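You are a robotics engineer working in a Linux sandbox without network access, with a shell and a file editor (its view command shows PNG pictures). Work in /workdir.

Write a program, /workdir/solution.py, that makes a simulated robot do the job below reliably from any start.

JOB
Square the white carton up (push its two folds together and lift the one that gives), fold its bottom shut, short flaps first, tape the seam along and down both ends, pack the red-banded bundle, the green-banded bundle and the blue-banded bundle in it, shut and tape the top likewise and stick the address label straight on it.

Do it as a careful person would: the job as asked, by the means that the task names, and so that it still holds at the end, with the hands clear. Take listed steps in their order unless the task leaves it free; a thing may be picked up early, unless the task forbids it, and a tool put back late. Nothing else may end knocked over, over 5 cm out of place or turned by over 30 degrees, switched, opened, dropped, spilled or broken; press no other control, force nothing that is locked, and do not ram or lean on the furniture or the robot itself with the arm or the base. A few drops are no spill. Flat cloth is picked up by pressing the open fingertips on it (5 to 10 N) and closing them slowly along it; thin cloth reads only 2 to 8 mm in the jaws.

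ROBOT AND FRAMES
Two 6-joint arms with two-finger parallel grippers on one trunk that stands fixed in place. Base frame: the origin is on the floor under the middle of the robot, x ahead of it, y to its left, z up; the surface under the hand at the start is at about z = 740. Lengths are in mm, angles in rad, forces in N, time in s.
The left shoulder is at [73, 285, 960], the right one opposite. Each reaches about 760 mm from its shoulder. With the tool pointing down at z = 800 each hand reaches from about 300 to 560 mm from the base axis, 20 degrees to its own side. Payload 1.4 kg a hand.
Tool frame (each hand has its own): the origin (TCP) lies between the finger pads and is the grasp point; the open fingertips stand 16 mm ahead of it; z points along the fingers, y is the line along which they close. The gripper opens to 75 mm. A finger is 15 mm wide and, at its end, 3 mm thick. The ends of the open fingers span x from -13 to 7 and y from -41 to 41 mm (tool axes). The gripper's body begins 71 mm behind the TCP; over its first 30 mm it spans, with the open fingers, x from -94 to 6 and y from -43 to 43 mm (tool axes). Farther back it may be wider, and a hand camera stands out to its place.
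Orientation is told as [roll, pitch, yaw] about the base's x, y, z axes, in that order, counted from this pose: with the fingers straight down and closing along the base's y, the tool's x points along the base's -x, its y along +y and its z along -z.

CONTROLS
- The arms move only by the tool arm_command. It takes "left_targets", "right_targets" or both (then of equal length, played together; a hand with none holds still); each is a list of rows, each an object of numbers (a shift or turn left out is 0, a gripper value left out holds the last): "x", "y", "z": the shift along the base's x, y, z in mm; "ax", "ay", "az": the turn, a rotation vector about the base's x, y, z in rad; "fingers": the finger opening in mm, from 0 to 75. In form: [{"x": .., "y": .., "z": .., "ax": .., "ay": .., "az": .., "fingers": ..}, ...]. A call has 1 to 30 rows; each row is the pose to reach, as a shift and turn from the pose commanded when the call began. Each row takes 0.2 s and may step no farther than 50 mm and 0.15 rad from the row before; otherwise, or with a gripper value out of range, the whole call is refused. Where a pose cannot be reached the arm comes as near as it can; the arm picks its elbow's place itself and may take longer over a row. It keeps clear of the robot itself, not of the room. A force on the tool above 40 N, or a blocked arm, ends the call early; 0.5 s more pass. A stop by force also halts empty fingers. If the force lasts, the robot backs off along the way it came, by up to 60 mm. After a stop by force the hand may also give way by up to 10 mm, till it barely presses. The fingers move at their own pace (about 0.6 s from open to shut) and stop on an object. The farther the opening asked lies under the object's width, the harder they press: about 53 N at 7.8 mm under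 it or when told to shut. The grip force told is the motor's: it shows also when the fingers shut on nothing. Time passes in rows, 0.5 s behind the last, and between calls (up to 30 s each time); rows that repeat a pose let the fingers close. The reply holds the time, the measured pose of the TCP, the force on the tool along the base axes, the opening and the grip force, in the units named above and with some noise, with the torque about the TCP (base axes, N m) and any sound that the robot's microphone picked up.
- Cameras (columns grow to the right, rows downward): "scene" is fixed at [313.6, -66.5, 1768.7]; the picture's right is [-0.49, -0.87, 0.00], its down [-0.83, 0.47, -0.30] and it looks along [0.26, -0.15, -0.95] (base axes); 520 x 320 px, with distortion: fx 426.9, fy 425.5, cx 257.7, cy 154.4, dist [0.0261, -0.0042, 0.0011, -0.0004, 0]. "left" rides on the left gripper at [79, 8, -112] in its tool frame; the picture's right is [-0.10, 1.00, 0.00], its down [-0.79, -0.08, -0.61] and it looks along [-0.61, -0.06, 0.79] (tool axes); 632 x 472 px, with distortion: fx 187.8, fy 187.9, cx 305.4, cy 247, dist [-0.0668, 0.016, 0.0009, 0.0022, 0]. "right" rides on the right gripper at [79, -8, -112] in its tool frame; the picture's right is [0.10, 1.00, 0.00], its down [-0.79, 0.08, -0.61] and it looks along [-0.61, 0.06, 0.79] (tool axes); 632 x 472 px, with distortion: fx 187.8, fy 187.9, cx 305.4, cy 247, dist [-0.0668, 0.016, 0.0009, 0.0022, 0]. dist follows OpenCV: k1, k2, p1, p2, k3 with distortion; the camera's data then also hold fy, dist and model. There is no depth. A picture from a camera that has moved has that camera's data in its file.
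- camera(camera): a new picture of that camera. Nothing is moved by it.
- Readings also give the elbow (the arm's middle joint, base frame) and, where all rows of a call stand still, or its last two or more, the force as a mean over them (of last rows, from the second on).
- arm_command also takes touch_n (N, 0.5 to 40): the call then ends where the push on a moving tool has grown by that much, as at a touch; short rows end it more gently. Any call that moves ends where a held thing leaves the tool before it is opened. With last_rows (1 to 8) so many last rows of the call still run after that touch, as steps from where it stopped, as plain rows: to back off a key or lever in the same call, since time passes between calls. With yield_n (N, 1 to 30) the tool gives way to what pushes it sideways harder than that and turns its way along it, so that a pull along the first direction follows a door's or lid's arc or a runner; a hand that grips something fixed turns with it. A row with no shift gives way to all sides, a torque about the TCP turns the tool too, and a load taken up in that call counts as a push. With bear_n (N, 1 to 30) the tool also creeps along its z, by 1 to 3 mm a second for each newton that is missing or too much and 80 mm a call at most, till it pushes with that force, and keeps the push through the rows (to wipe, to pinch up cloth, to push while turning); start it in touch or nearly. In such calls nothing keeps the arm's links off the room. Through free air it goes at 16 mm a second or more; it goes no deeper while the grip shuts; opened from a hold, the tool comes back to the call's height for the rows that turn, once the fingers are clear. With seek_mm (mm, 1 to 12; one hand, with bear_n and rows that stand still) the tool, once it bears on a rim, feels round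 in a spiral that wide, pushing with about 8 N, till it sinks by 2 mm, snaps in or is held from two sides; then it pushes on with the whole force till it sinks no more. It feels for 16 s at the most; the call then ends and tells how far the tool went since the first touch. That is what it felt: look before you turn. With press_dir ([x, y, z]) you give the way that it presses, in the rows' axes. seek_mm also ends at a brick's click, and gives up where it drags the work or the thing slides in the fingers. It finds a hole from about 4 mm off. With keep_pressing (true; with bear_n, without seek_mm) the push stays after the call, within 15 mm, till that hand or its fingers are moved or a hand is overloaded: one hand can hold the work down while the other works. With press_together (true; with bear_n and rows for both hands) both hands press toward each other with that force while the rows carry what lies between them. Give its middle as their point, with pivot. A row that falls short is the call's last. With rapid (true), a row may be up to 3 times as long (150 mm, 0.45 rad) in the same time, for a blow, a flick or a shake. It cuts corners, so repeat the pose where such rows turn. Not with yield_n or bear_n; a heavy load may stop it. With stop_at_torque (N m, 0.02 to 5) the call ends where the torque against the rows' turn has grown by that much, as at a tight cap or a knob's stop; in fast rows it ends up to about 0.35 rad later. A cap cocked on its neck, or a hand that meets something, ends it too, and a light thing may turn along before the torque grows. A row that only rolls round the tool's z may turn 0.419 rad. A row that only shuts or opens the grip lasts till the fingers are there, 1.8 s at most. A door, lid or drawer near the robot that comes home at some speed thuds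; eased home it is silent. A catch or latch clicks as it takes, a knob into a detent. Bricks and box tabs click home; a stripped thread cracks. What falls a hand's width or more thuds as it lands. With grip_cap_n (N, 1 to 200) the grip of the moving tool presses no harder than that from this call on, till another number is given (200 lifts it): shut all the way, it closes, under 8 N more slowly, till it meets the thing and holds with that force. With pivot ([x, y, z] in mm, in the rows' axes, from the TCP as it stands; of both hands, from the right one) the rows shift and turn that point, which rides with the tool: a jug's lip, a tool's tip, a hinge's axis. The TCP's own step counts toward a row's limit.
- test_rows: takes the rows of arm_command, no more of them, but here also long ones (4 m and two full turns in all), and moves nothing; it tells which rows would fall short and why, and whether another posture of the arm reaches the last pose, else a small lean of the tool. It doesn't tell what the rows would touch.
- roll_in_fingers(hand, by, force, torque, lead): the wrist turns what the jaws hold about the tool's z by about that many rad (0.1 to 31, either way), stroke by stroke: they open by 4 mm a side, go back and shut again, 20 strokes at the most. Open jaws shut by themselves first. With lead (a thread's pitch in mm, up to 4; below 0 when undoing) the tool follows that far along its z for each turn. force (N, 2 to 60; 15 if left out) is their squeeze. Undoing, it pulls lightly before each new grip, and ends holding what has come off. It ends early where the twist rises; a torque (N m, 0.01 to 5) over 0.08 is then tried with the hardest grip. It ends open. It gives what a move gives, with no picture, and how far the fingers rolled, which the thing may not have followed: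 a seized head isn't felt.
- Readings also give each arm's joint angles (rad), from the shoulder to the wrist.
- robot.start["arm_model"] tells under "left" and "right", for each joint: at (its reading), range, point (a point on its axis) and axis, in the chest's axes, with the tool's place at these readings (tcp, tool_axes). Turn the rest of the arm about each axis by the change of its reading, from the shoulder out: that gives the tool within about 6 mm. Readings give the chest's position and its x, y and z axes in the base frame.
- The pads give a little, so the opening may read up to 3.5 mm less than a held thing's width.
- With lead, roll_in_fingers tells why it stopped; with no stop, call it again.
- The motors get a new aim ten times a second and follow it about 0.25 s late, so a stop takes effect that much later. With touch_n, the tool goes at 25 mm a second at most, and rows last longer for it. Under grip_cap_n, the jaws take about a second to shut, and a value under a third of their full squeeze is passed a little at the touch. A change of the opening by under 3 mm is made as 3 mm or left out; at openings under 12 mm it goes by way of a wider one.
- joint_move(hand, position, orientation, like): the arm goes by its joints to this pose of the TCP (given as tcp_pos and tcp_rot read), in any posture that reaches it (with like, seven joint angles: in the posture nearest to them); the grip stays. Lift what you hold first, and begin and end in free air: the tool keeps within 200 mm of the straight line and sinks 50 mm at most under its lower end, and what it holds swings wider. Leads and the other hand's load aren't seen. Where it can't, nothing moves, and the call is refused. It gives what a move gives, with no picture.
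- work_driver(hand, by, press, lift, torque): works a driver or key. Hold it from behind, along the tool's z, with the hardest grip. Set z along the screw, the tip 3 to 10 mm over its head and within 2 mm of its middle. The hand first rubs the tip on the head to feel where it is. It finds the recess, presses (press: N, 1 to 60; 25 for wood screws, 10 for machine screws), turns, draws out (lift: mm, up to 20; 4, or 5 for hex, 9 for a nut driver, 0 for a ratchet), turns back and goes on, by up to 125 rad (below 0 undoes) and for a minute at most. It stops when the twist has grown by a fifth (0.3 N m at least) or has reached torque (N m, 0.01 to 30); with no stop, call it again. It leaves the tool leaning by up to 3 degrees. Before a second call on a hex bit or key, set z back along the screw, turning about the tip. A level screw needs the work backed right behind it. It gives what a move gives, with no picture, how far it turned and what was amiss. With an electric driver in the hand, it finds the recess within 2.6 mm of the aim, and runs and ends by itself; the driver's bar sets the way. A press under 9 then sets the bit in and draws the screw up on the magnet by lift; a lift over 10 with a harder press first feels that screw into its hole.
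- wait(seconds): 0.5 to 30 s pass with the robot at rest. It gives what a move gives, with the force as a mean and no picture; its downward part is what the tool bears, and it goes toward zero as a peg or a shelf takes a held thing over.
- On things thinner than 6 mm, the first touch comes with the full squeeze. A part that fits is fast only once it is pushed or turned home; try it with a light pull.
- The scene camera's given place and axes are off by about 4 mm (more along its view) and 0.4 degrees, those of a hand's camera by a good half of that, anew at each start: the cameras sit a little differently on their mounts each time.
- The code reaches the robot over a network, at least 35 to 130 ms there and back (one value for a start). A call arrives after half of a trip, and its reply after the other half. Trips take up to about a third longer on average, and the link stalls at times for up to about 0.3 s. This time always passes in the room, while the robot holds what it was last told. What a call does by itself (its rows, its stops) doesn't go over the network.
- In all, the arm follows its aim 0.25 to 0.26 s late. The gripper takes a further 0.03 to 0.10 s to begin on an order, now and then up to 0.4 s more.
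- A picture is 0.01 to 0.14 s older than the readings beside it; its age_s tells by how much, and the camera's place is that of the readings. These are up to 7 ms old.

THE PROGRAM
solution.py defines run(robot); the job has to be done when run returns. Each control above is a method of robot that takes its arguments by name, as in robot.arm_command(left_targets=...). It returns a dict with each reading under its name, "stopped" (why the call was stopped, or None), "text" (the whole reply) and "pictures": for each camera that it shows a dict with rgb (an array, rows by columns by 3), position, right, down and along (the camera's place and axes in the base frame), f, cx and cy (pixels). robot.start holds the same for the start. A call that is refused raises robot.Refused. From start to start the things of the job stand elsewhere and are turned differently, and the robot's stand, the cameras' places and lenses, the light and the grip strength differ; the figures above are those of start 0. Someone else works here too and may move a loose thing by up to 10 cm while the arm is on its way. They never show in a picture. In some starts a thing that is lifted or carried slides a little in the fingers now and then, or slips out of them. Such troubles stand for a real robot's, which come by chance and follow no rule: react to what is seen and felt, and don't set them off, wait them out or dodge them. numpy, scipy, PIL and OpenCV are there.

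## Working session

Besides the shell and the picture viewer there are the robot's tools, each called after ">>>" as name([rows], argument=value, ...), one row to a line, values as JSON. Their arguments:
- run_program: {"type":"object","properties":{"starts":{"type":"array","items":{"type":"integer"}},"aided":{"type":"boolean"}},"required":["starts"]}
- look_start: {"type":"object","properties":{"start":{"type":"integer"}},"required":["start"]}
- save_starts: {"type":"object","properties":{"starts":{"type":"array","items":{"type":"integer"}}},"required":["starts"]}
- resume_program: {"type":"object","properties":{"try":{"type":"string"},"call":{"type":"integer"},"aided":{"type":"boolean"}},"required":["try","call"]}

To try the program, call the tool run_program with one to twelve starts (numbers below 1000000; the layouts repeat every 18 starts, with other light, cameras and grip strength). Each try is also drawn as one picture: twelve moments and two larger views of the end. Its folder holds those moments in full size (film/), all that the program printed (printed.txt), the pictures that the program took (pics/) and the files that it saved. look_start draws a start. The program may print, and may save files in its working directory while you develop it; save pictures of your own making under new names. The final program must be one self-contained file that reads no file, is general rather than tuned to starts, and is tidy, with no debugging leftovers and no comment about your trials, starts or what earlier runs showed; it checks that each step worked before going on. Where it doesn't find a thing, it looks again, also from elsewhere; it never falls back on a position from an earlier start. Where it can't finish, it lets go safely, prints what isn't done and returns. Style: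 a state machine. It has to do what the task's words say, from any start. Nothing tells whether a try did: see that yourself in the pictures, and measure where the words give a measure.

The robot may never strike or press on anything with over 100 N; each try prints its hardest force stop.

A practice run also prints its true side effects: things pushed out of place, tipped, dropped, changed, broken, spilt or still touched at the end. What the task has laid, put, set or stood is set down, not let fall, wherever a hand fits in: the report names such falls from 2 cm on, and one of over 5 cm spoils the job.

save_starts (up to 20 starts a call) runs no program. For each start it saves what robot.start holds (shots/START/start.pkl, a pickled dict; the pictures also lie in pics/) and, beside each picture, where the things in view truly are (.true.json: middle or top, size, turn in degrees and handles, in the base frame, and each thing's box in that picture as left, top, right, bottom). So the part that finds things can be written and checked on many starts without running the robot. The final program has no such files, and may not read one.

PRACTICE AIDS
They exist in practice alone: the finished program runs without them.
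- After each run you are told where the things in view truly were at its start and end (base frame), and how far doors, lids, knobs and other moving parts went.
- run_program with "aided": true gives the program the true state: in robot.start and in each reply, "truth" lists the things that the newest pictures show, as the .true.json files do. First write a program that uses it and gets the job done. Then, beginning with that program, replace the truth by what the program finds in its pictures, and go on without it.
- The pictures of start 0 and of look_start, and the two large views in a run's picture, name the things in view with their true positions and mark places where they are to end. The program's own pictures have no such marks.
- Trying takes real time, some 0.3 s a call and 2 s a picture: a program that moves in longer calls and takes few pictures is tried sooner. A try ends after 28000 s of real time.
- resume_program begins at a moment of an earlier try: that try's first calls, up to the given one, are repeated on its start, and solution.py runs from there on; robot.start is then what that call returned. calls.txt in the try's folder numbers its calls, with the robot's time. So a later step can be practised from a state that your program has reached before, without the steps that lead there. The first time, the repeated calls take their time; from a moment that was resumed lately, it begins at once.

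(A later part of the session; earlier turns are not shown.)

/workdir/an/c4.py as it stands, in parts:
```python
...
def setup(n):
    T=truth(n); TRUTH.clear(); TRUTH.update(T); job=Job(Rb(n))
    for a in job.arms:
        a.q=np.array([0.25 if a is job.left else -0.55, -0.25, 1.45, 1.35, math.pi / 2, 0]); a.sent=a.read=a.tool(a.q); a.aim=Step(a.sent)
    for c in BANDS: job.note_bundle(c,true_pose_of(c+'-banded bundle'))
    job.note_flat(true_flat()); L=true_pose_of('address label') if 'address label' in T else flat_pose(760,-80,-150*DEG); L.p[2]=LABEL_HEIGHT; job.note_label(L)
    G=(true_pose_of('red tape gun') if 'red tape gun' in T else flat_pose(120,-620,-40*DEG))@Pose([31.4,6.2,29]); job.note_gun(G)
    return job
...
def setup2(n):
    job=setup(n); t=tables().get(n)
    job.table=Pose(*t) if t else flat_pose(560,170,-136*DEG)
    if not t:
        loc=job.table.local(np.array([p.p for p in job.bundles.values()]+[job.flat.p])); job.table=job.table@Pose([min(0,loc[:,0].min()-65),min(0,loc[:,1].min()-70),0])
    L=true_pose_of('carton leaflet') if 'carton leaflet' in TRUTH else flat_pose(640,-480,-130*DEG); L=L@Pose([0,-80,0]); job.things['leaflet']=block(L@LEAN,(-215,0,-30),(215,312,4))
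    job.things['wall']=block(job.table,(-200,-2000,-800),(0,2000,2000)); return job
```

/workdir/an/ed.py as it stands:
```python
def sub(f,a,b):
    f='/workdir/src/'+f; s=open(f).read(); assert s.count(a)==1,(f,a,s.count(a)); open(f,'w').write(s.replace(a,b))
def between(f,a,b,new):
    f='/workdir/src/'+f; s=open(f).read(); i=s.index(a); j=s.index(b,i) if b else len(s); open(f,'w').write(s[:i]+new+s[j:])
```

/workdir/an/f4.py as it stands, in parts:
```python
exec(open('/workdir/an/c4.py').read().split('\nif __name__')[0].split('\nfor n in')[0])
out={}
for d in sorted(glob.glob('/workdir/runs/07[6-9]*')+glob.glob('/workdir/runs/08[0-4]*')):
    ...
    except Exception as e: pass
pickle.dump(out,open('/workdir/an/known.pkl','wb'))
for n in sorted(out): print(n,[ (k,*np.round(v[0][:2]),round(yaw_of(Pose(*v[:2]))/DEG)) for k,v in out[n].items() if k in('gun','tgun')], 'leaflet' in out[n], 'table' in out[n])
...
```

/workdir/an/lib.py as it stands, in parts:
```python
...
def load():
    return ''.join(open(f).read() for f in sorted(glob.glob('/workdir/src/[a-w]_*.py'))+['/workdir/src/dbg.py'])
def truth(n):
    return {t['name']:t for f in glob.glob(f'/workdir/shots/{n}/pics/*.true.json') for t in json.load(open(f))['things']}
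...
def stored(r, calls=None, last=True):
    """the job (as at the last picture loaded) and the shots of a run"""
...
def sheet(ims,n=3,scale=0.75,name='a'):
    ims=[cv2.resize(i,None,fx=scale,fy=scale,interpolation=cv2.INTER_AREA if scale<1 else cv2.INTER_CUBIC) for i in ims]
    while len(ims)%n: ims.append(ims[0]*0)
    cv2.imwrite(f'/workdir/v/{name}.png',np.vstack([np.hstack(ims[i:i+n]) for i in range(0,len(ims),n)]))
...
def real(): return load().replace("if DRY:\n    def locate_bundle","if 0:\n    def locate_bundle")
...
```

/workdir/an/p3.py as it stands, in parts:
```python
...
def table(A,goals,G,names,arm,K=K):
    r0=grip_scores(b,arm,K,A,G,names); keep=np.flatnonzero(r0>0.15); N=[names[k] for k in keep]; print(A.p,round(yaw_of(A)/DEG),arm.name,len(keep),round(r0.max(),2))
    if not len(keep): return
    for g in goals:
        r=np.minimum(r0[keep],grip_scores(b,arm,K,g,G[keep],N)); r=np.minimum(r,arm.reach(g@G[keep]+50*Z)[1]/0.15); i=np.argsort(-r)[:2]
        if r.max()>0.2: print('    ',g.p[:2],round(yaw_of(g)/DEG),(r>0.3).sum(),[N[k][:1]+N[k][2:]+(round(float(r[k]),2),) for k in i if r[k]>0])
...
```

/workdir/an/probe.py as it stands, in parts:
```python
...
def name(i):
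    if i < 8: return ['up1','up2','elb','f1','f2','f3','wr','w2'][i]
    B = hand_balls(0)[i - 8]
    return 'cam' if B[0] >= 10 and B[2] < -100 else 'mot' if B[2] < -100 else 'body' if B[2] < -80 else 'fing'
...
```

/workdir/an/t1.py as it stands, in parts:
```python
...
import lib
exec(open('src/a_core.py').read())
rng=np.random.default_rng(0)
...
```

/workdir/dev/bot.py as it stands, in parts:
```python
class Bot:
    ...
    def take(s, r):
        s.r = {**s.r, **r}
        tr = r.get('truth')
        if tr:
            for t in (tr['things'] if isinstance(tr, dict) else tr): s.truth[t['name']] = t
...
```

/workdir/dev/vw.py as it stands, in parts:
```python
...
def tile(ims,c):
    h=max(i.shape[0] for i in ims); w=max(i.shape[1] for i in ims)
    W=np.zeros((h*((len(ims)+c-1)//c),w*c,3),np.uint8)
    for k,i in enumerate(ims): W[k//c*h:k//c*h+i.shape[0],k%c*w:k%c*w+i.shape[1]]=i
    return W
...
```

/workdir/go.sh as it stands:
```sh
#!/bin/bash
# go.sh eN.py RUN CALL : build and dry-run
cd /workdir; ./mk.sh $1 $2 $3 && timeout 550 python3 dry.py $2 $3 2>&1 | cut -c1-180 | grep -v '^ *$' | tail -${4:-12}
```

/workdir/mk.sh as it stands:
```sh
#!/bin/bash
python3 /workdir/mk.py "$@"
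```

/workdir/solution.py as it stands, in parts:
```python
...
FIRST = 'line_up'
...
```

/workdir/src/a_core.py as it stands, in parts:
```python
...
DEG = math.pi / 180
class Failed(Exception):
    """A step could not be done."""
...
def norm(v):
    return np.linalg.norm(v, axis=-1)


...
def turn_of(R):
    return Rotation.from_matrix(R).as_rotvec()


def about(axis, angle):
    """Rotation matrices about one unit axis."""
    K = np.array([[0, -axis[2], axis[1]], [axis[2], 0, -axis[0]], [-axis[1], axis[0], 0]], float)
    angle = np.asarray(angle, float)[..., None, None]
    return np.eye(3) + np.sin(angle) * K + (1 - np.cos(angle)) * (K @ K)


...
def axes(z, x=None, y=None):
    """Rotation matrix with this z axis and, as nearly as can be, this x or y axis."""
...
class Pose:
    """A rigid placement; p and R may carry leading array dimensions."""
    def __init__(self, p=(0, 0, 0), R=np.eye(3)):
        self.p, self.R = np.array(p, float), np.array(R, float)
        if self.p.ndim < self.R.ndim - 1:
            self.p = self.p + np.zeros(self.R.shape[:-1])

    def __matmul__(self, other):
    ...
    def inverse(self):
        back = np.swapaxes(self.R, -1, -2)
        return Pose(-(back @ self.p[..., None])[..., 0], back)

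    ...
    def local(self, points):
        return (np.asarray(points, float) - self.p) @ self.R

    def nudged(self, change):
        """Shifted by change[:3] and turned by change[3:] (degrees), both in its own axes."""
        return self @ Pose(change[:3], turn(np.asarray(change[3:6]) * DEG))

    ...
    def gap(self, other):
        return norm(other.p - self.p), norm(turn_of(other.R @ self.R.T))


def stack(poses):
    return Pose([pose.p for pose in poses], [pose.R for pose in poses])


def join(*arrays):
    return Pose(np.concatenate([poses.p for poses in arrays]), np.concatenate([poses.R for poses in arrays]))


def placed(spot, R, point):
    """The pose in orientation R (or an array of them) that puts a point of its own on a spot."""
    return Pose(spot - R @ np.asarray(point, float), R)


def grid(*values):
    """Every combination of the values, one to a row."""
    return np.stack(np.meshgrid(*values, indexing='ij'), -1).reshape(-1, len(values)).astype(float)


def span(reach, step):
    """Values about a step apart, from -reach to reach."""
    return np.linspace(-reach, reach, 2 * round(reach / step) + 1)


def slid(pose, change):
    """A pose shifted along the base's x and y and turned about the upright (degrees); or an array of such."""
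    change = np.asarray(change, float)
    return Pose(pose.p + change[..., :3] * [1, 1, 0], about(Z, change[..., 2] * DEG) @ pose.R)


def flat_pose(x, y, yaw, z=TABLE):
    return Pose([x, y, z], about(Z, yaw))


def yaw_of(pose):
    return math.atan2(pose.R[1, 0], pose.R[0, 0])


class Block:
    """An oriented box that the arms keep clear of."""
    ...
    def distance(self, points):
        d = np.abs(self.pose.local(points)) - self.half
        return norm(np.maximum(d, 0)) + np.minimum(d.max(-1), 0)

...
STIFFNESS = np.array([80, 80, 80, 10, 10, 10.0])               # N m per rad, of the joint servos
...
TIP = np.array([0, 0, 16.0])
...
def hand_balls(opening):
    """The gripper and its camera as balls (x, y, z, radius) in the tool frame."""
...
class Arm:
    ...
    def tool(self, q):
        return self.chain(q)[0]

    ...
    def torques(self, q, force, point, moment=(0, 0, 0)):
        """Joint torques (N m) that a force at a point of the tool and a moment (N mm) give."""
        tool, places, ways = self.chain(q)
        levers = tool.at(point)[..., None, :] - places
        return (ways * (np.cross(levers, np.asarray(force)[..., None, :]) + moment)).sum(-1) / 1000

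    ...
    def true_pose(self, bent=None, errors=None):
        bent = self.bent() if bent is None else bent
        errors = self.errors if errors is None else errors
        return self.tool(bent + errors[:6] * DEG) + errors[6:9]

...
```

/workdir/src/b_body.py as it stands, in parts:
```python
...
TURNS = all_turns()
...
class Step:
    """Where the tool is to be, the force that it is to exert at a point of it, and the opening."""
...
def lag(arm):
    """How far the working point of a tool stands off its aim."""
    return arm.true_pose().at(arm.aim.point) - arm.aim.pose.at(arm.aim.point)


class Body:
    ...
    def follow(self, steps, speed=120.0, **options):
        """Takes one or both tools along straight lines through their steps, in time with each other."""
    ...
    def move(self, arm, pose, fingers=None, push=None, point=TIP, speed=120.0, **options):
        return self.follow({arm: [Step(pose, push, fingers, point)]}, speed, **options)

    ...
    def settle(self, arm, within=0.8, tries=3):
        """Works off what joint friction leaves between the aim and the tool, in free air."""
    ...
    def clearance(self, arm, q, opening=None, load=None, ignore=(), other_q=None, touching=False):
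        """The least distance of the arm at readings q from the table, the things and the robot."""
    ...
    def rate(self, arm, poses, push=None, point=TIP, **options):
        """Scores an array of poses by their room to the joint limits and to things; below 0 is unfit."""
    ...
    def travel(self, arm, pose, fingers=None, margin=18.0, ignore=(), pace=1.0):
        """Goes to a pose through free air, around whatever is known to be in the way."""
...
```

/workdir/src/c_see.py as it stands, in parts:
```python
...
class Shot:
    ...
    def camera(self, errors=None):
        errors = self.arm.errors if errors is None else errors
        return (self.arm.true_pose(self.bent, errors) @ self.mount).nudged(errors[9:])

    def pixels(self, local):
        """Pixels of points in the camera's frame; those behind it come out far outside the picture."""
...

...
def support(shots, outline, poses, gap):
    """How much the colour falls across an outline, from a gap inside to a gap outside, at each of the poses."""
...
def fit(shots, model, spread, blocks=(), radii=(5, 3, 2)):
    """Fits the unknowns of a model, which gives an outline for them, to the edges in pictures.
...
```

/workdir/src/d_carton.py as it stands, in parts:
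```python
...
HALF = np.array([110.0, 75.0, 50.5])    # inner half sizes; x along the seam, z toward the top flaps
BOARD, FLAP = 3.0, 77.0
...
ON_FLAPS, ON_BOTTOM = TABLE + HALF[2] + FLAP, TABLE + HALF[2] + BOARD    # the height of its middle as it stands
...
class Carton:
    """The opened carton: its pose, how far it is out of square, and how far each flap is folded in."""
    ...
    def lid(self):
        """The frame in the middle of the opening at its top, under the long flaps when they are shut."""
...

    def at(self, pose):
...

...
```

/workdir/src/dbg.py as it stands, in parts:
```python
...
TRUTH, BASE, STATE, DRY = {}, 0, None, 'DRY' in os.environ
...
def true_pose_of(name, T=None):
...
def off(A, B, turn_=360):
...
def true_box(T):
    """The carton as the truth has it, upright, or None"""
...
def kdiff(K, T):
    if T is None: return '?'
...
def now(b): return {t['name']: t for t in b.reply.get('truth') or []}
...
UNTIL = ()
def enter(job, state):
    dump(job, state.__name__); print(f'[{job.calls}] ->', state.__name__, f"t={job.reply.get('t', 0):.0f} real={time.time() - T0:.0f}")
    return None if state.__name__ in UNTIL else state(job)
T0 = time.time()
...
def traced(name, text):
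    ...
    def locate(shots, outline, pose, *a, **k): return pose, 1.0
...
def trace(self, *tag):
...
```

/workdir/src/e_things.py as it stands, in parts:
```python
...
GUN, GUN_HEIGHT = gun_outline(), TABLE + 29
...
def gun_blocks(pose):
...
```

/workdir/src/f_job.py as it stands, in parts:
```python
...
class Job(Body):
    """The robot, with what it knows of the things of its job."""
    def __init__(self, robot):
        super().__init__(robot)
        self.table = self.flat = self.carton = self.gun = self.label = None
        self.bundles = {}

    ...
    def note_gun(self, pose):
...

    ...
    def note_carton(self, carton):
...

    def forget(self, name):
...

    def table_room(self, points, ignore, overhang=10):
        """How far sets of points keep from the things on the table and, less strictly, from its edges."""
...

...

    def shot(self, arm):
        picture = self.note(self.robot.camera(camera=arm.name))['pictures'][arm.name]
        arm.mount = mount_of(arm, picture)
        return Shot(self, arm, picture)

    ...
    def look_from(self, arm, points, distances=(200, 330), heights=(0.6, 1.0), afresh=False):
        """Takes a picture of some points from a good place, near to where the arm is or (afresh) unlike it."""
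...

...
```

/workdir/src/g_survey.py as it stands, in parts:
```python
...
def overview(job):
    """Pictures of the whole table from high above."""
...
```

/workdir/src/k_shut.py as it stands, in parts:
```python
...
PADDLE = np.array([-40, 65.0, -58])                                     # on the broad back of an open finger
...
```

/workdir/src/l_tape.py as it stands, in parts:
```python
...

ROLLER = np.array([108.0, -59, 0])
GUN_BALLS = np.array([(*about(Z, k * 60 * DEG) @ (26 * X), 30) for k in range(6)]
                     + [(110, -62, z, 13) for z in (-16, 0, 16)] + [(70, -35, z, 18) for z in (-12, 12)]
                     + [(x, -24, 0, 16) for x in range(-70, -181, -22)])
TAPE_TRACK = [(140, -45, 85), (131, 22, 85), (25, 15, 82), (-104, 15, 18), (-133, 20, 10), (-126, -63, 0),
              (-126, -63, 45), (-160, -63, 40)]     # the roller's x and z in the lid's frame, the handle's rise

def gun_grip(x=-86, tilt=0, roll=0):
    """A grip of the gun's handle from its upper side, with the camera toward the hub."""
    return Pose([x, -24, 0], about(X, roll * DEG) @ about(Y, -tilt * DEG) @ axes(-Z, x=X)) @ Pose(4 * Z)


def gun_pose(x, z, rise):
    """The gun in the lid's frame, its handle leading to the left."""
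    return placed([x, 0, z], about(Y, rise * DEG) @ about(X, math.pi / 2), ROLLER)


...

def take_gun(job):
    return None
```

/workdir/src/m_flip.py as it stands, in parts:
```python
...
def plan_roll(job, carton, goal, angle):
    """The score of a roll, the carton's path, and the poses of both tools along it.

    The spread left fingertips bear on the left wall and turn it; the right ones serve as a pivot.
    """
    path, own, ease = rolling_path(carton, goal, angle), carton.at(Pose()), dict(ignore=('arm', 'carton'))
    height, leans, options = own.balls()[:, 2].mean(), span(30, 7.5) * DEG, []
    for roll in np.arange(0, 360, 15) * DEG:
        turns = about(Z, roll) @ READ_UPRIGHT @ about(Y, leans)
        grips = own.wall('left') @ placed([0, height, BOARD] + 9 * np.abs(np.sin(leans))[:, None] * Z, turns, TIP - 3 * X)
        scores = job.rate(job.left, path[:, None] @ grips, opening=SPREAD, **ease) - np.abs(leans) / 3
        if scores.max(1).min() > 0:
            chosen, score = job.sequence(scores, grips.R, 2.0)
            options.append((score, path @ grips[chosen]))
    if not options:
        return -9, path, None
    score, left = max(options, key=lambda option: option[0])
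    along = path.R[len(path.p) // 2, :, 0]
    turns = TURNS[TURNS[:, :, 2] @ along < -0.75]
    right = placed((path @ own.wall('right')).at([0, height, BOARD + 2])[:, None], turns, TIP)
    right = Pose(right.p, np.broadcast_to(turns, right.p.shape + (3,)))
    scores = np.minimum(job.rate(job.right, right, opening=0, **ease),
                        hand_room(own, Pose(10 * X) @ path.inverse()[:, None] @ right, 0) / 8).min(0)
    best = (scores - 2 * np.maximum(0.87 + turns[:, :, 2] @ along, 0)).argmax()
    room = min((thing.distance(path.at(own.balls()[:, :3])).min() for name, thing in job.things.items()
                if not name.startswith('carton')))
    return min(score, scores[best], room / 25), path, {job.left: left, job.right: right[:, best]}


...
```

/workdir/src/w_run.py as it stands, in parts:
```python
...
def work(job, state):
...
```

```bash
cd /workdir && python3 - <<'E'
exec(open('an/ed.py').read())
f='f_job.py'
sub(f,"self.table = self.flat = self.carton = self.gun = self.label = None","self.table = self.flat = self.carton = self.gun = self.gun_home = self.gun_hold = self.label = None")
sub(f,"    def shot(self, arm):",'''    def make_way(self, arm, postures):
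        """Draws an arm back, clear of some postures that the other is about to take."""
        q = grid(np.arange(-0.9, 0.31, 0.15), (-0.25, -0.5), (1.45, 1.75), [1.35], [math.pi / 2], [0])
        room = np.minimum(self.clearance(arm, q, other_q=postures), 45)
        self.travel(arm, arm.tool(q[(room - 5 * norm(q - arm.q)).argmax()]))

    def shot(self, arm):''')
open('src/l_gun.py','w').write('''

# ---------------------------------------------------------------- handling the tape gun

GUN_MIDDLE = Pose([-31.4, -6.2, 0])
GUN_BALLS = np.array([(*about(Z, k * 60 * DEG) @ (26 * X), 30) for k in range(6)]
                     + [(110, -62, z, 13) for z in (-16, 0, 16)] + [(70, -35, z, 18) for z in (-12, 12)]
                     + [(x, -24, 0, 16) for x in range(-70, -181, -22)])
WORKING_GRIPS = grid((-80, -88), (-6, -3, 0, 4), (0, -10, 10), [0])
OTHER_GRIPS = grid((-82, -105, -130, -160), span(40, 10), (0, -10, 10, -20, 20, -30, 30), (0, 180))


def gun_grip(x=-86, tilt=0, roll=0, spin=0):
    """A grip of the gun's handle from its upper side; without spin, the camera is toward the hub."""
    R = about(X, roll * DEG) @ about(Y, -tilt * DEG) @ axes(-Z, x=X) @ about(Z, spin * DEG)
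    return Pose([x, -24, 0], R) @ Pose(4 * Z)


def gun_scores(job, poses, grips):
    """Scores grips of the gun where it lies, and the way down to them."""
    options = dict(opening=50, touching=True, ignore=('arm', 'gun'))
    return np.minimum(*(job.rate(job.right, poses @ grips + height * Z, **options) for height in (0, 50)))


def grip_worth(job, rows):
    """Scores rows of gun_grip's arguments for taking the gun up; the nearer to square and to the hub, the better."""
    grips, balls = stack([gun_grip(*row) for row in rows]), hand_balls(50)
    room = (gun_blocks(Pose())['gun body'].distance(grips.at(balls[:, :3])) - balls[:, 3]).min(-1)
    score = np.minimum(np.minimum(gun_scores(job, job.gun, grips), room / 8), 0.8)
    return np.where(score > 0.1, score - np.abs(rows - [-84, -2, 0, 0]) @ [1 / 250, 1 / 200, 1 / 60, 0], -9)


def gun_places(job):
    """Free places for the gun round its home, and how far each is from it; 1 is out of place."""
    changes = grid(span(84, 12), span(84, 12), span(60, 6))
    places = slid(job.gun_home @ GUN_MIDDLE, changes) @ GUN_MIDDLE.inverse()
    cost = np.maximum(norm(changes[:, :2]) / 50, np.abs(changes[:, 2]) / 30) + norm(changes) / 1000
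    points, home = places.at(GUN_BALLS[:, :3]), job.gun_home.at(GUN_BALLS[:, :3])
    beyond = job.table.local(points)[..., 0].max(-1) - job.table.local(home)[:, 0].max()
    room = job.table_room(points[:, :11], ('gun',))
    free = (room > min(40, room[cost.argmin()] - 3)) & (beyond < 25)
    return places[free], cost[free]


def find_gun(job):
    """Looks for the gun where it was last, and then all over the table. Its home moves with it."""
    last = job.gun
    shot = job.look_from(job.right, last.at(GUN.points[::4]), (220, 330), (0.75, 1))
    pose, part = locate([shot], GUN, last, 125, 45, 12)
    if part < 0.45:
        pose, part = locate(overview(job), GUN, flat_pose(250, -500, 0, GUN_HEIGHT), (320, 300), 180, 14)
    if part < 0.4:
        raise Failed('the tape gun is lost')
    job.note_gun(pose)
    if not job.gun_home or last.gap(pose)[0] > 25:
        job.gun_home = pose @ last.inverse() @ (job.gun_home or last)


def check_hold(job):
    """Sees how the gun lies in the hand."""
    arm, hold = job.right, job.gun_hold
    arm.hold(hold, weight=4)
    shot, pose = job.shot(arm), arm.true_pose() @ hold.inverse()
    for reach in (8, 20):
        changes = grid(span(reach, 2), [0], span(reach, 4), [0], [0], [0])
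        first = pose.nudged(changes[support([shot], GUN, pose @ Pose(changes[:, :3]), 2.5).argmax()])
        x, _, part = fit([shot], lambda x: GUN.at(first @ hold.nudged(x) @ hold.inverse()), (6, 1, 3, 0.5, 5, 0.7),
                         radii=(10, 6, 3, 2))
        if part > 0.4:
            job.gun_hold = (first @ hold.nudged(x) @ hold.inverse()).inverse() @ arm.true_pose()
            break
    arm.hold(job.gun_hold, GUN_BALLS, 4)
    job.trace('hold', round(part, 2), job.gun_hold.p, turn_of(job.gun_hold.R @ hold.R.T) / DEG)


def pick_gun(job, x, tilt, roll, spin):
    arm, planned, grip = job.right, job.gun, gun_grip(x, tilt, roll, spin)
    job.travel(arm, planned @ grip + 55 * Z, 50)
    pose, part = locate([job.shot(arm)], GUN, planned, 30, 10, 6, rise=5)
    if part < 0.35 or arm.reach(pose @ grip)[1] < -0.02:
        raise Failed('the tape gun is not where it was')
    job.move(arm, pose @ grip + 35 * Z)
    job.settle(arm, 1.5)
    job.move(arm, pose @ grip, speed=60)
    job.settle(arm, 2)
    if arm.true_pose().p[2] > arm.aim.pose.p[2] + 5 or not 17 < job.grip(arm, 0) < 29:
        job.grip(arm, 50)
        job.shift(arm, 55 * Z)
        raise Failed('the tape gun was not gripped')
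    job.forget('gun')
    job.gun_hold = gun_grip(x, tilt, 0, spin)
    arm.hold(job.gun_hold, GUN_BALLS, 4)
    job.shift(arm, 25 * Z, speed=50)
    check_hold(job)


def lay_gun(job, goal):
    """Lays the gun down till the table bears it, and lets go."""
    arm = job.right
    job.travel(arm, goal @ job.gun_hold + 25 * Z, margin=12, pace=0.7)
    check_hold(job)
    pose = goal @ job.gun_hold
    job.move(arm, pose + 15 * Z)
    job.settle(arm, 3, 2)
    job.move(arm, pose, speed=40)
    job.move(arm, pose, push=-4.5 * Z, speed=40)
    job.grip(arm, 50)
    job.note_gun(goal)
    job.gun_hold = None
    job.move(arm, pose + 55 * Z, speed=80)


def nearest_place(job, places, cost, hold):
    """The place of least cost at which the gun can be laid down with a hold, and that cost."""
    among = np.flatnonzero(job.right.reach(places @ hold)[1] > 0.04)
    among = among[np.argsort(cost[among])[:150]]
    score = gun_scores(job, places[among], hold)
    total = np.where(score > 0.25, cost[among] + 0.3 * np.maximum(0.8 - score, 0), 9)
    return (places[among[total.argmin()]], total.min()) if len(among) else (None, 9)


def move_gun(job, places, cost):
    """Takes the gun with any grip that serves, and lays it at the best of some places."""
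    worth, options = grip_worth(job, OTHER_GRIPS), []
    for number in np.argsort(-worth)[:40]:
        if worth[number] > -9:
            goal, price = nearest_place(job, places, cost, gun_grip(*OTHER_GRIPS[number] * [1, 1, 0, 1]))
            options.append((price - worth[number], goal, OTHER_GRIPS[number]))
    price, goal, row = min(options, key=lambda option: option[0], default=(9, None, None))
    job.trace('move gun', round(price, 2), row)
    if price > 5:
        raise Failed('the hand does not get at the tape gun')
    pick_gun(job, *row)
    lay_gun(job, goal)


def take_gun(job):
    """Takes the gun for taping; first it is turned, if the wrist does not reach round to that grip."""
    find_gun(job)
    worth = grip_worth(job, WORKING_GRIPS)
    if worth.max() > 0.1:
        pick_gun(job, *WORKING_GRIPS[worth.argmax()])
        return tape
    places, cost = gun_places(job)
    among = np.flatnonzero(job.right.reach(places @ gun_grip(tilt=-2))[1] > 0.16)
    among = among[np.argsort(cost[among])[:300]]
    among = among[gun_scores(job, places[among], gun_grip(tilt=-2)) > 0.8]
    move_gun(job, places[among], cost[among])
    return take_gun


def put_gun_down(job):
    goal, price = nearest_place(job, *gun_places(job), job.gun_hold)
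    if price > 5:
        raise Failed('there is no place for the tape gun')
    lay_gun(job, goal)
    return check_tape


def return_gun(job):
    """Sees to it that the gun lies as it was found."""
    find_gun(job)
    shift, angle = (job.gun @ GUN_MIDDLE).gap(job.gun_home @ GUN_MIDDLE)
    if shift < 38 and angle < 24 * DEG:
        return take_label
    move_gun(job, *gun_places(job))
    return return_gun
''')
f='l_tape.py'
between(f,'GUN_BALLS = ','TAPE_TRACK','')
between(f,'def gun_grip(','def gun_pose','')
between(f,'def take_gun(',None,'''def steadying_pose(job, carton, postures):
    """A pose of the left fingertips on the lid, beside the seam and clear of some postures of the right arm."""
    turns = TURNS[TURNS[:, 2, 2] < -0.4]
    poses = join(*(placed(carton.lid.at(spot), turns, TIP) for spot in grid((-40, -65, -85), (-52, 52), [BOARD])))
    poses = poses[job.rate(job.left, poses, opening=0, touching=True, ignore=('arm',)) > 0.4]
    q = job.left.reach(poses)[0]
    rooms = [job.clearance(job.left, q + force * job.left.torques(q, -Z + 0 * poses.p, TIP) / STIFFNESS, opening=0,
                           ignore=('carton',), other_q=postures) for force in (0, 11)]
    return poses[(np.minimum(np.min(rooms, 0), 25) - 5 * poses.R[:, 2, 2]).argmax()]


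def tape(job):
    """Rolls the gun up the right end, along the seam and down the left end, and tips it to cut the tape."""
    left, right = job.arms
    carton, felt = job.carton, np.zeros(3)
    along, wall, top = carton.pose.R[:, 0], HALF[0] + BOARD + ROLLER_RADIUS, BOARD + ROLLER_RADIUS

    def pose(x, z, rise):
        return carton.lid @ (gun_pose(x, z, rise) + felt) @ job.gun_hold

    def roll(*marks):
        """Marks hold the roller's x and z, the handle's rise, and the pushes along x and down."""
        point = job.gun_hold.local(ROLLER)
        job.follow({right: [Step(pose(*mark[:3]), mark[3] * along - mark[4] * Z, point=point) for mark in marks]}, 45)
        job.trace(marks[-1])
        return np.clip(lag(right) @ carton.pose.R, -8, 8)

    def postures(*marks):
        return right.reach(stack([pose(*mark) for mark in marks]))[0]

    job.travel(right, pose(165, -30, 85), pace=0.7)
    check_hold(job)
    roll((140, -45, 85, 0, 0))
    job.settle(right)
    job.move(left, left.aim.pose, push=2 * along - 12 * Z, point=PADDLE)
    roll((wall, -45, 85, -3, 0))
    felt[0] = roll((wall, -45, 85, -7, 0), (wall, -45, 85, -7, 0))[0]
    roll((wall, -13, 85, -6.5, -1))
    job.move(left, left.aim.pose, push=-12 * Z, point=PADDLE)
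    roll((127, -13, 85, 0, 0), (131, 22, 85, 0, -1), (104, 22, 82, 0, 0))
    felt[2] = roll((104, top, 82, 0, 3), (104, top, 82, 0, 7))[2]
    roll((65, top, 82, -1, 7), (25, top, 82, -1, 7))

    job.follow({left: [Step(left.aim.pose), Step(left.aim.pose + (70 * Z - 40 * along))]}, 80)
    job.make_way(left, postures((25, top, 82), (-20, top, 60), (-65, top, 38), *TAPE_TRACK[3:]))
    roll((-20, top, 60, -1, 7), (-65, top, 38, -1, 7), (-104, top, 18, -1, 7))
    roll((-106, 18, 18, 0, 0), (-133, 20, 10, 0, 0), (-133, -21, 0, 0, 0))
    job.settle(right)

    q = postures((-wall, -21, 0), (-wall, -63, 0))
    pressed = q + right.torques(q, np.tile(7 * along, (2, 1)), job.gun_hold.local(ROLLER)) / STIFFNESS
    steady = steadying_pose(job, carton, np.vstack([q, pressed]))
    job.travel(left, steady + 25 * Z, 0, margin=10)
    job.settle(left, 1.5)
    job.follow({left: [Step(steady, -4 * Z), Step(steady, -10.5 * Z - 2.5 * along)]}, 60)
    roll((-wall, -21, 0, 2.5, 0), (-wall, -21, 0, 6.5, 0))
    roll((-wall, -63, 0, 6.5, 1))
    roll((-wall, -63, 0, 0, 0))
    job.follow({left: [Step(steady), Step(steady + 45 * Z)]}, 80)
    job.make_way(left, postures((-wall, -63, 0), (-wall, -63, 25), *TAPE_TRACK[-2:]))
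    roll((-wall, -63, 52, 0, 0))
    roll((-160, -63, 45, 0, 0), (-190, -30, 35, 0, 0))
    return put_gun_down


def check_tape(job):
    return None


def take_label(job):
    return None
''')
sub(f,"ROLLER = np.array([108.0, -59, 0])","ROLLER, ROLLER_RADIUS = np.array([108.0, -59, 0]), 12.5")
E
cat > an/f5.py <<'E'
exec(open('/workdir/an/c4.py').read().split('\nif __name__')[0].split('\nfor n in')[0])
KN=pickle.load(open('/workdir/an/known.pkl','rb')); Job.trace=lambda s,*a: None
def pick_gun(job,*row): job.gun_hold=gun_grip(*np.array(row)*[1,1,0,1]); print(' pick',[int(v) for v in row],end='')
def lay_gun(job,goal):
    job.note_gun(goal); s,a=(goal@GUN_MIDDLE).gap(job.gun_home@GUN_MIDDLE); print(f' lay {s:.0f}mm {a/DEG:.0f}°',end='')
def find_gun(job): job.gun_home=job.gun_home or job.gun
rng=np.random.default_rng(0)
for n in list(range(18))+[1,2,6,9,12,17]:
    job=setup2(n); k=KN.get(n,{}); t=time.time()
    if 'tgun' in k: job.note_gun(Pose(*k['tgun']))
    if 'leaflet' in k: job.things['leaflet']=Block(Pose(*k['leaflet'][:2]),2*k['leaflet'][2])
    if k.get('seen'): job.note_gun(slid(job.gun,rng.uniform(-1,1,3)*(70,70,15)))
    elif n in(3,11,13,16): job.note_gun(flat_pose(rng.uniform(60,280),rng.uniform(-680,-560),rng.uniform(-68,-15)*DEG,GUN_HEIGHT))
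    k['seen']=1
    job.forget('carton'); job.forget('bundle'); job.note_carton(Carton(Pose([430,-190,ON_FLAPS],about(Z,-90*DEG))))
    print(n,np.round(job.gun.p[:2]),round(yaw_of(job.gun)/DEG),end='')
    try:
        st=take_gun
        for _ in range(3):
            if st is take_gun: st=st(job)
        put_gun_down(job); st=return_gun
        for _ in range(3):
            if st is return_gun: st=st(job)
    except Failed as e: print(' FAIL',e,end='')
    print(f' {time.time()-t:.0f}s')
E
python3 an/f5.py 2>&1 | cut -c1-220
```

```text
0 [ 252. -690.] -36 pick [-105, 20, 0, 180] lay 54mm 36° pick [-80, -3, 0, 0] lay 49mm 30° pick [-130, 0, 0, 180] lay 0mm 0° 2s
1 [ 231. -573.] -15 pick [-88, 4, 0, 0] lay 0mm 0° 0s
2 [ 226. -604.] -48 pick [-130, 0, 0, 180] lay 54mm 36° pick [-80, -3, 0, 0] lay 43mm 30° pick [-130, 0, 0, 180] lay 0mm 0° 2s
3 [ 200. -648.] -66 pick [-130, 0, 0, 180] lay 60mm 42° pick [-80, -3, 0, 0] lay 60mm 42° pick [-130, 0, 0, 180] lay 0mm 0° 2s
4 [ 153. -602.] -42 pick [-130, 0, 0, 180] lay 12mm 18° pick [-80, -3, 0, 0] lay 17mm 12° 1s
5 [ 141. -456.] -22 FAIL the hand does not get at the tape gun 0s
6 [  59. -561.] -35 pick [-80, -6, 0, 0] lay 0mm 0° 0s
7 [ 254. -530.] -44 FAIL the hand does not get at the tape gun 0s
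8 [  87. -644.] -40 pick [-88, 4, 0, 0] lay 0mm 0° 0s
9 [ 177. -558.] -23 pick [-88, 0, 0, 0] lay 0mm 0° 0s
10 [ 218. -635.] -49 pick [-105, 20, 0, 180] lay 27mm 36° pick [-80, -3, 0, 0] lay 51mm 30° pick [-130, 0, 0, 180] lay 0mm 0° 2s
11 [  64. -582.] -20 pick [-80, -3, 0, 0] lay 0mm 0° 0s
12 [ 222. -554.] -36 pick [-130, 0, 0, 180] lay 65mm 42° pick [-80, -3, 0, 0] lay 49mm 30° pick [-130, 0, 0, 180] lay 0mm 0° 2s
13 [ 193. -592.] -39 pick [-130, 0, 0, 180] lay 61mm 24° pick [-80, -3, 0, 0] lay 38mm 18° 0s
14 [  59. -561.] -35 pick [-80, -6, 0, 0] lay 0mm 0° 0s
15 [  95. -596.] -35 pick [-80, -3, 0, 0] lay 0mm 0° 0s
16 [ 266. -582.] -68 pick [-130, 0, 0, 180] lay 34mm 36° pick [-80, -3, 0, 0] lay 51mm 30° pick [-130, 0, 0, 180] lay 12mm 6° 2s
17 [ 265. -668.] -44 pick [-105, 20, 0, 180] lay 72mm 42° pick [-80, -3, 0, 0] lay 61mm 36° pick [-130, 0, 0, 180] lay 0mm 0° 1s
1 [ 281. -638.] -8 pick [-88, 4, 0, 0] lay 0mm 0° 0s
2 [ 180. -553.] -47 pick [-130, 0, 0, 180] lay 12mm 30° pick [-80, -3, 0, 0] lay 24mm 18° 0s
6 [  31. -572.] -49 pick [-80, -6, 10, 0] lay 12mm 6° 0s
9 [ 125. -534.] -19 pick [-80, -3, 0, 0] lay 0mm 0° 0s
12 [ 238. -571.] -21 pick [-82, 30, 0, 0] lay 27mm 12° pick [-80, -3, 0, 0] lay 0mm 12° 1s
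17 [ 332. -642.] -39 pick [-105, 20, 0, 180] lay 91mm 60° pick [-80, -3, 0, 0] lay 87mm 60° pick [-130, 0, 0, 180] lay 0mm 0° 1s
```

```bash
cd /workdir && cat > an/f6.py <<'E'
exec(open('/workdir/an/c4.py').read().split('\nif __name__')[0].split('\nfor n in')[0])
job=setup2(5); job.forget('carton'); job.forget('bundle'); print(TRUTH['red tape gun'])
rows=grid((-70,-82,-95,-110,-130,-150,-175),span(60,10),span(50,10),(0,180))
G=stack([gun_grip(*r) for r in rows]); balls=hand_balls(40)
room=(gun_blocks(Pose())['gun body'].distance(G.at(balls[:, :3])) - balls[:, 3]).min(-1)
o=dict(opening=40,touching=True,ignore=('arm','gun'))
s0=job.rate(job.right,job.gun@G,**o); s1=job.rate(job.right,job.gun@G+50*Z,**o); s2=job.rate(job.right,job.gun@G@Pose(-45*Z),**o)
for k in np.argsort(-np.minimum(s0,room/8))[:14]: print(rows[k],np.round([s0[k],s1[k],s2[k]],2),round(room[k]),job.right.reach(job.gun@G[k])[0])
E
python3 an/f6.py | cut -c1-200; python3 -c "
import cv2,glob,numpy as np
a=cv2.imread('/workdir/shots/5/pics/000_right.png');b=cv2.imread(sorted(glob.glob('/workdir/runs/088_start6/film/*'))[-1]);print(b.shape)
cv2.imwrite('/workdir/v/a.png',cv2.resize(a[::-1,::-1],None,fx=1.5,fy=1.5,interpolation=cv2.INTER_CUBIC))"
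```

```text
{'name': 'red tape gun', 'centre': [110.0, -450.0, 769.0], 'size': [307.0, 125.0, 58.0], 'yaw': -22.0, 'tilt': 0, 'foot_top_z': [740.0, 798.0], 'handles': [[17.0, -431.0, 769.0]]}
[-82. -10.  50.   0.] [ 0.08 -0.26  1.  ] 7 [-1.82  0.79  2.1   1.13  1.64  1.66]
[-150.   40.   50.    0.] [-0.01 -0.01 -0.18] 73 [-2.58  0.99  2.05  1.15  1.4   1.18]
[-82.  50.   0.   0.] [-0.01 -0.01 -0.97] 4 [-2.58  0.76  2.58  0.42  0.9   0.72]
[-95. -30.  10.   0.] [-0.02 -0.02 -0.57] 4 [-1.5   0.26  2.6   0.68  1.96  2.06]
[-110.   10.   50.  180.] [-0.04 -0.57  0.88] 0 [-1.81  0.78  2.11  1.1   1.29 -1.47]
[-110.   40.   10.    0.] [-0.05 -0.05 -0.66] 33 [-2.59  0.64  2.52  0.55  1.12  0.86]
[-110.   50.   30.    0.] [-0.07 -0.07 -0.58] 32 [-2.59  0.9   2.29  0.86  1.13  0.96]
[-175.   20.   20.    0.] [-0.08 -0.08 -0.18] 100 [-2.59  0.52  2.39  0.71  1.49  0.97]
[-95.  60.  40.   0.] [-0.08 -0.08 -0.7 ] 15 [-2.6   1.07  2.22  0.96  1.04  1.01]
[-175.   30.   10.  180.] [-0.08 -0.08 -0.63] 75 [-2.42  0.26  2.59  0.69  1.18 -2.07]
[-82. -20.  50.   0.] [ 0.45 -0.31  1.  ] -1 [-1.71  0.81  2.07  1.18  1.73  1.73]
[-95. -20.  50.   0.] [ 0.2  -0.38  1.  ] -1 [-1.76  0.8   2.08  1.17  1.77  1.7 ]
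[-110.  -20.   50.    0.] [-0.08 -0.66  1.  ] -1 [-1.81  0.79  2.1   1.15  1.81  1.66]
[-175.   20.  -10.  180.] [-0.09 -0.09 -1.08] 58 [-2.42 -0.11  2.94  0.33  1.18 -2.07]
(400, 640, 3)
```

View /workdir/v/a.png

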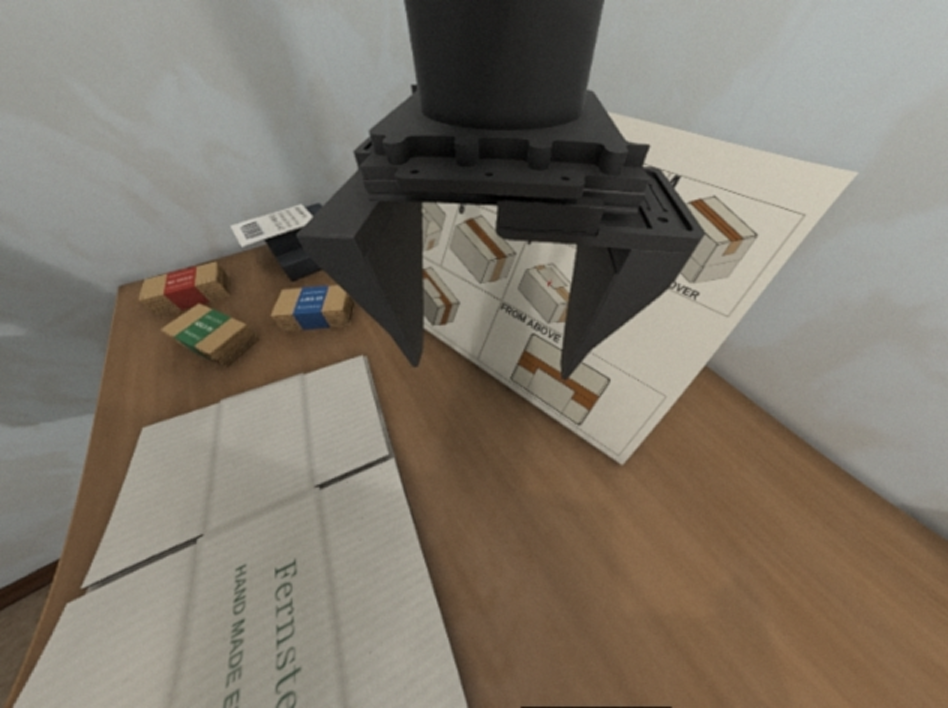

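```bash
cd /workdir && cat > an/f7.py <<'E'
exec(open('/workdir/an/lib.py').read()); exec(real())
ims=[]
for r in ('083_start6','083_start9','083_start12'):
    job,S=stored(r); c=[]
    for s in S:
        if 'red tape gun' in s.truth:
            t=s.truth['red tape gun']; cam=s.camera(); G=true_pose_of('red tape gun',s.truth)@Pose([31.4,6.2,29]); px=s.pixels(cam.local(G.at([[125,-60,0],[0,0,0],[-190,-24,0]])))
            if (px>20).all() and (px<[660,480]).all(): c.append((norm(cam.p-G.p),s,px))
    for d,s,px in sorted(c,key=lambda x:x[0])[:2]:
        m=np.clip(px.mean(0),90,[590,414]).astype(int); im=s.rgb[m[1]-90:m[1]+90,m[0]-90:m[0]+90,::-1]; ims.append((255*(im/255.)**0.6).astype(np.uint8)); print(r,s.call,d)
sheet(ims,3,2.4)
E
python3 an/f7.py
```

```text
083_start6 20 381.249848875575
083_start6 18 429.03065296980816
083_start9 16 298.42728173380175
083_start9 18 397.849397270404
083_start12 24 394.44812116718174
083_start12 18 398.96862155729934
```

View /workdir/v/a.png

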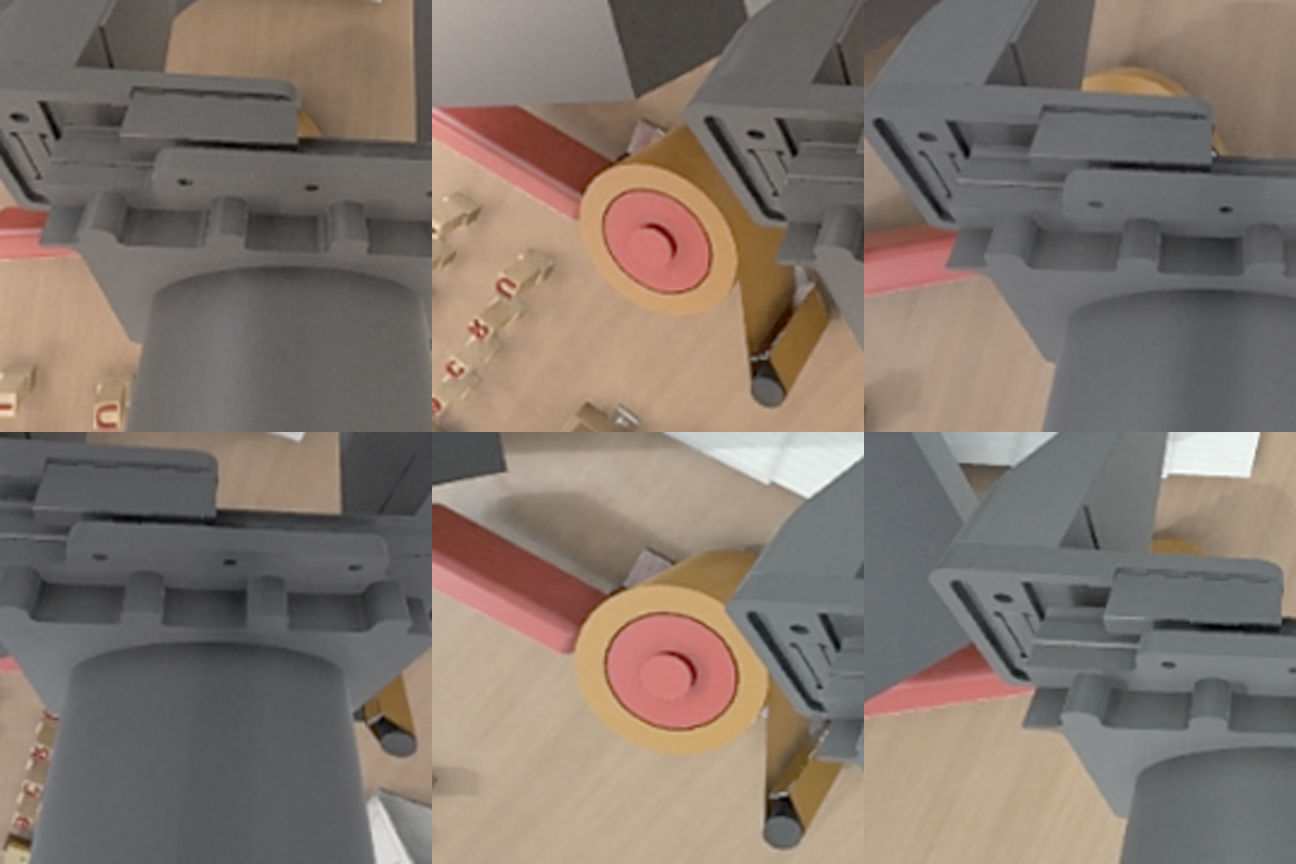

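```bash
cd /workdir && python3 - <<'E'
exec(open('an/ed.py').read())
f='l_gun.py'
sub(f,"grid(span(84, 12), span(84, 12), span(60, 6))","grid(span(132, 12), span(132, 12), np.arange(-24, 85, 6))")
sub(f,"min(40, room[cost.argmin()] - 3)","min(25, room[cost.argmin()] - 3)")
E
python3 an/f5.py 2>&1 | cut -c1-220 | grep '^7\|^17\|FAIL'
cat > src/e2.py <<'E'
PATIENCE = 1
traced('locate_carton', lambda r, s, *a: f'{s.call}{s.arm.name[0]} {kdiff(r[0], true_box(s.truth))} {r[1]:.2f}')
def true_gun(T): return true_pose_of('red tape gun', T) @ Pose([31.4, 6.2, 29])
traced('locate', lambda r, shots, o, *a, **k: f"{shots[0].call} {r[1]:.2f} " + (f"{off(r[0], true_gun(shots[0].truth))} z{r[0].p[2] - GUN_HEIGHT:.0f}" if o is GUN and 'red tape gun' in shots[0].truth else ''))
def tapes(job): print('    ', [{k: v for k, v in t.items() if k not in ('box',)} for n, t in now(job).items() if 'tape' in n or 'label' in n])
def main(job):
    work(job, globals()[FIRST] if STATE else survey); tapes(job)
E
./go.sh e2.py 088_start6 256 400 | grep -- '->\|:\|rror' | tail
```

```text
5 [ 141. -456.] -22 FAIL the hand does not get at the tape gun 0s
7 [ 254. -530.] -44 FAIL the hand does not get at the tape gun 0s
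17 [ 265. -668.] -44 pick [-105, 20, 0, 180] lay 72mm 42° pick [-80, -3, 0, 0] lay 61mm 36° pick [-130, 0, 0, 180] lay 0mm 0° 3s
17 [ 332. -642.] -39 pick [-105, 20, 0, 180] lay 111mm 66° pick [-80, -3, 0, 0] lay 111mm 66° pick [-130, 0, 0, 180] lay 0mm 0° 2s
[256] -> fold_long t=479 real=0
[303] -> take_gun t=479 real=0
Traceback (most recent call last):
IndexError: index 3 is out of bounds for axis 0 with size 3
```

```bash
cd /workdir && python3 - <<'E'
exec(open('an/ed.py').read())
f='a_core.py'
sub(f,"""        if self.p.ndim < self.R.ndim - 1:
            self.p = self.p + np.zeros(self.R.shape[:-1])
""","""        if self.p.shape != self.R.shape[:-1]:
            self.p = self.p + np.zeros(self.R.shape[:-1])
            self.R = self.R + np.zeros(self.p.shape + (3,))
""")
sub('m_flip.py',"    right = Pose(right.p, np.broadcast_to(turns, right.p.shape + (3,)))\n","")
E
cat > an/f6.py <<'E'
exec(open('/workdir/an/c4.py').read().split('\nif __name__')[0].split('\nfor n in')[0])
job=setup2(7); job.forget('carton'); job.forget('bundle'); job.gun_home=job.gun; print(job.table.p,yaw_of(job.table)/DEG,job.things['leaflet'].pose.p,job.table.local(job.gun.p))
P,c=gun_places(job); print(len(c)); r=job.right.reach(P@gun_grip(tilt=-2))[1]; print((r>0.16).sum())
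a=np.flatnonzero(r>0.16); s=gun_scores(job,P[a],gun_grip(tilt=-2)); 
for k in np.argsort(-s)[:5]: print(P[a[k]].p,yaw_of(P[a[k]])/DEG,c[a[k]],s[k])
print(grip_worth(job,OTHER_GRIPS).max())
for dx,dy,da in ((0,0,0),(0,0,30),(-40,0,40),(-40,-20,40),(0,-60,40),(40,-60,50)):
    Q=slid(job.gun@GUN_MIDDLE,(dx,dy,da))@GUN_MIDDLE.inverse(); pts=Q.at(GUN_BALLS[:,:3]); print(dx,dy,da,job.table.local(pts)[:,0].max()-job.table.local(job.gun.at(GUN_BALLS[:,:3]))[:,0].max(),job.table_room(pts[:11],('gun',)),gun_scores(job,stack([Q]),gun_grip(tilt=-2)))
E
python3 an/f6.py | cut -c1-200; ./go.sh e2.py 088_start6 256 400 | grep -- '->\|:\|rror' | tail
```

```text
[588.68 227.05 740.  ] -136.0 [ 648.46 -487.1   869.34] [766.96 312.27  29.  ]
3511
347
[ 355.07 -404.07  769.  ] 40.00000000000001 2.9605490579231155 1.0
[ 357.56 -394.3   769.  ] 34.0 3.054189885110999 1.0
[ 355.07 -392.07  769.  ] 40.00000000000001 3.0571233582363604 1.0
[ 357.56 -382.3   769.  ] 34.0 3.226200565861363 1.0
[ 355.07 -380.07  769.  ] 40.00000000000001 3.229011363281893 1.0
-9.0
0 0 0 0.0 117.36383940468087 [-5.19]
0 0 30 43.010039462706686 88.2439882270948 [-0.62]
-40 0 40 90.6031586980381 83.43003558475662 [1.]
-40 -20 40 104.49632610721801 97.49893987157398 [1.]
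0 -60 40 103.50906891203181 88.13328880858388 [1.]
40 -60 50 90.13186314681741 34.04005101616638 [1.]
[256] -> fold_long t=479 real=0
[303] -> take_gun t=479 real=0
[313] -> tape t=479 real=1
tape: the left arm cannot reach [ 344. -172.  960.]
[330] -> tape t=479 real=2
tape: the left arm cannot reach [ 263.  278. 1260.]
     [{'name': 'address label', 'centre': [590.0, -110.0, 815.0], 'size': [76.0, 114.0, 0.0], 'yaw': -135.0, 'tilt': 0, 'foot_top_z': [814.0, 816.0]}]
```

```bash
cd /workdir && python3 - <<'E'
exec(open('an/ed.py').read())
f='l_gun.py'
sub(f,"""    room = (gun_blocks(Pose())['gun body'].distance(grips.at(balls[:, :3])) - balls[:, 3]).min(-1)
""","""    centres = grips.at(balls[:, :3])
    room = (np.maximum(norm(centres[..., :2]) - 56, centres[..., 2] - 28) - balls[:, 3]).min(-1)    # to the roll
""")
sub(f,"grid((-82, -105, -130, -160),","grid((-80, -92, -105, -120, -140, -165),")
sub(f,"room / 8), 0.8)","room / 6), 0.8)")
sub('dbg.py',"    return None if state.__name__ in UNTIL else state(job)","""    try: return None if state.__name__ in UNTIL else state(job)
    except Failed:
        import traceback; print('  at:', ' < '.join(f'{t.name}:{(t.line or "")[:50]}' for t in traceback.extract_tb(__import__('sys').exc_info()[2])[1:3])); raise""")
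E
python3 an/f5.py 2>&1 | cut -c1-220 | grep '^7\|FAIL';  ./go.sh e2.py 088_start6 256 400 | grep -- '->\|:\|rror' | tail -7
```

```text
5 [ 141. -456.] -22 FAIL the hand does not get at the tape gun 0s
7 [ 254. -530.] -44 pick [-120, -10, 10, 180] lay 68mm 60° pick [-80, -3, 0, 0] lay 60mm 54° pick [-120, 0, 0, 180] lay 12mm 12° 2s
[313] -> tape t=479 real=1
  at: tape:job.travel(left, steady + 25 * Z, 0, margin=10) < travel:raise Failed(f'the {arm.name} arm cannot reach {np
tape: the left arm cannot reach [ 344. -172.  960.]
[330] -> tape t=479 real=2
  at: tape:job.follow({left: [Step(left.aim.pose), Step(left. < follow:(start, q0), q1 = before[arm], self.command(arm, s
tape: the left arm cannot reach [ 263.  278. 1260.]
     [{'name': 'address label', 'centre': [590.0, -110.0, 815.0], 'size': [76.0, 114.0, 0.0], 'yaw': -135.0, 'tilt': 0, 'foot_top_z': [814.0, 816.0]}]
```

```bash
cd /workdir && python3 - <<'E'
exec(open('an/ed.py').read())
f='l_tape.py'
sub(f,"""    poses = poses[job.rate(job.left, poses, opening=0, touching=True, ignore=('arm',)) > 0.4]
""","""    poses = poses[job.left.reach(poses + 45 * Z)[1] > 0.03]
    poses = poses[job.rate(job.left, poses, opening=0, touching=True, ignore=('arm',)) > 0.4]
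""")
sub(f,"""    return poses[(np.minimum(np.min(rooms, 0), 25)""","""    job.trace('steady', np.min(rooms, 0).max())
    return poses[(np.minimum(np.min(rooms, 0), 25)""")
E
./go.sh e2.py 088_start6 256 400 | grep -- '->\|:\|rror\|steady' | tail -7
```

```text
[339] -> put_gun_down t=479 real=3
  at: put_gun_down:raise Failed('there is no place for the tape gun')
put_gun_down: there is no place for the tape gun
[339] -> put_gun_down t=479 real=3
  at: put_gun_down:raise Failed('there is no place for the tape gun')
put_gun_down: there is no place for the tape gun
     [{'name': 'address label', 'centre': [590.0, -110.0, 815.0], 'size': [76.0, 114.0, 0.0], 'yaw': -135.0, 'tilt': 0, 'foot_top_z': [814.0, 816.0]}]
```

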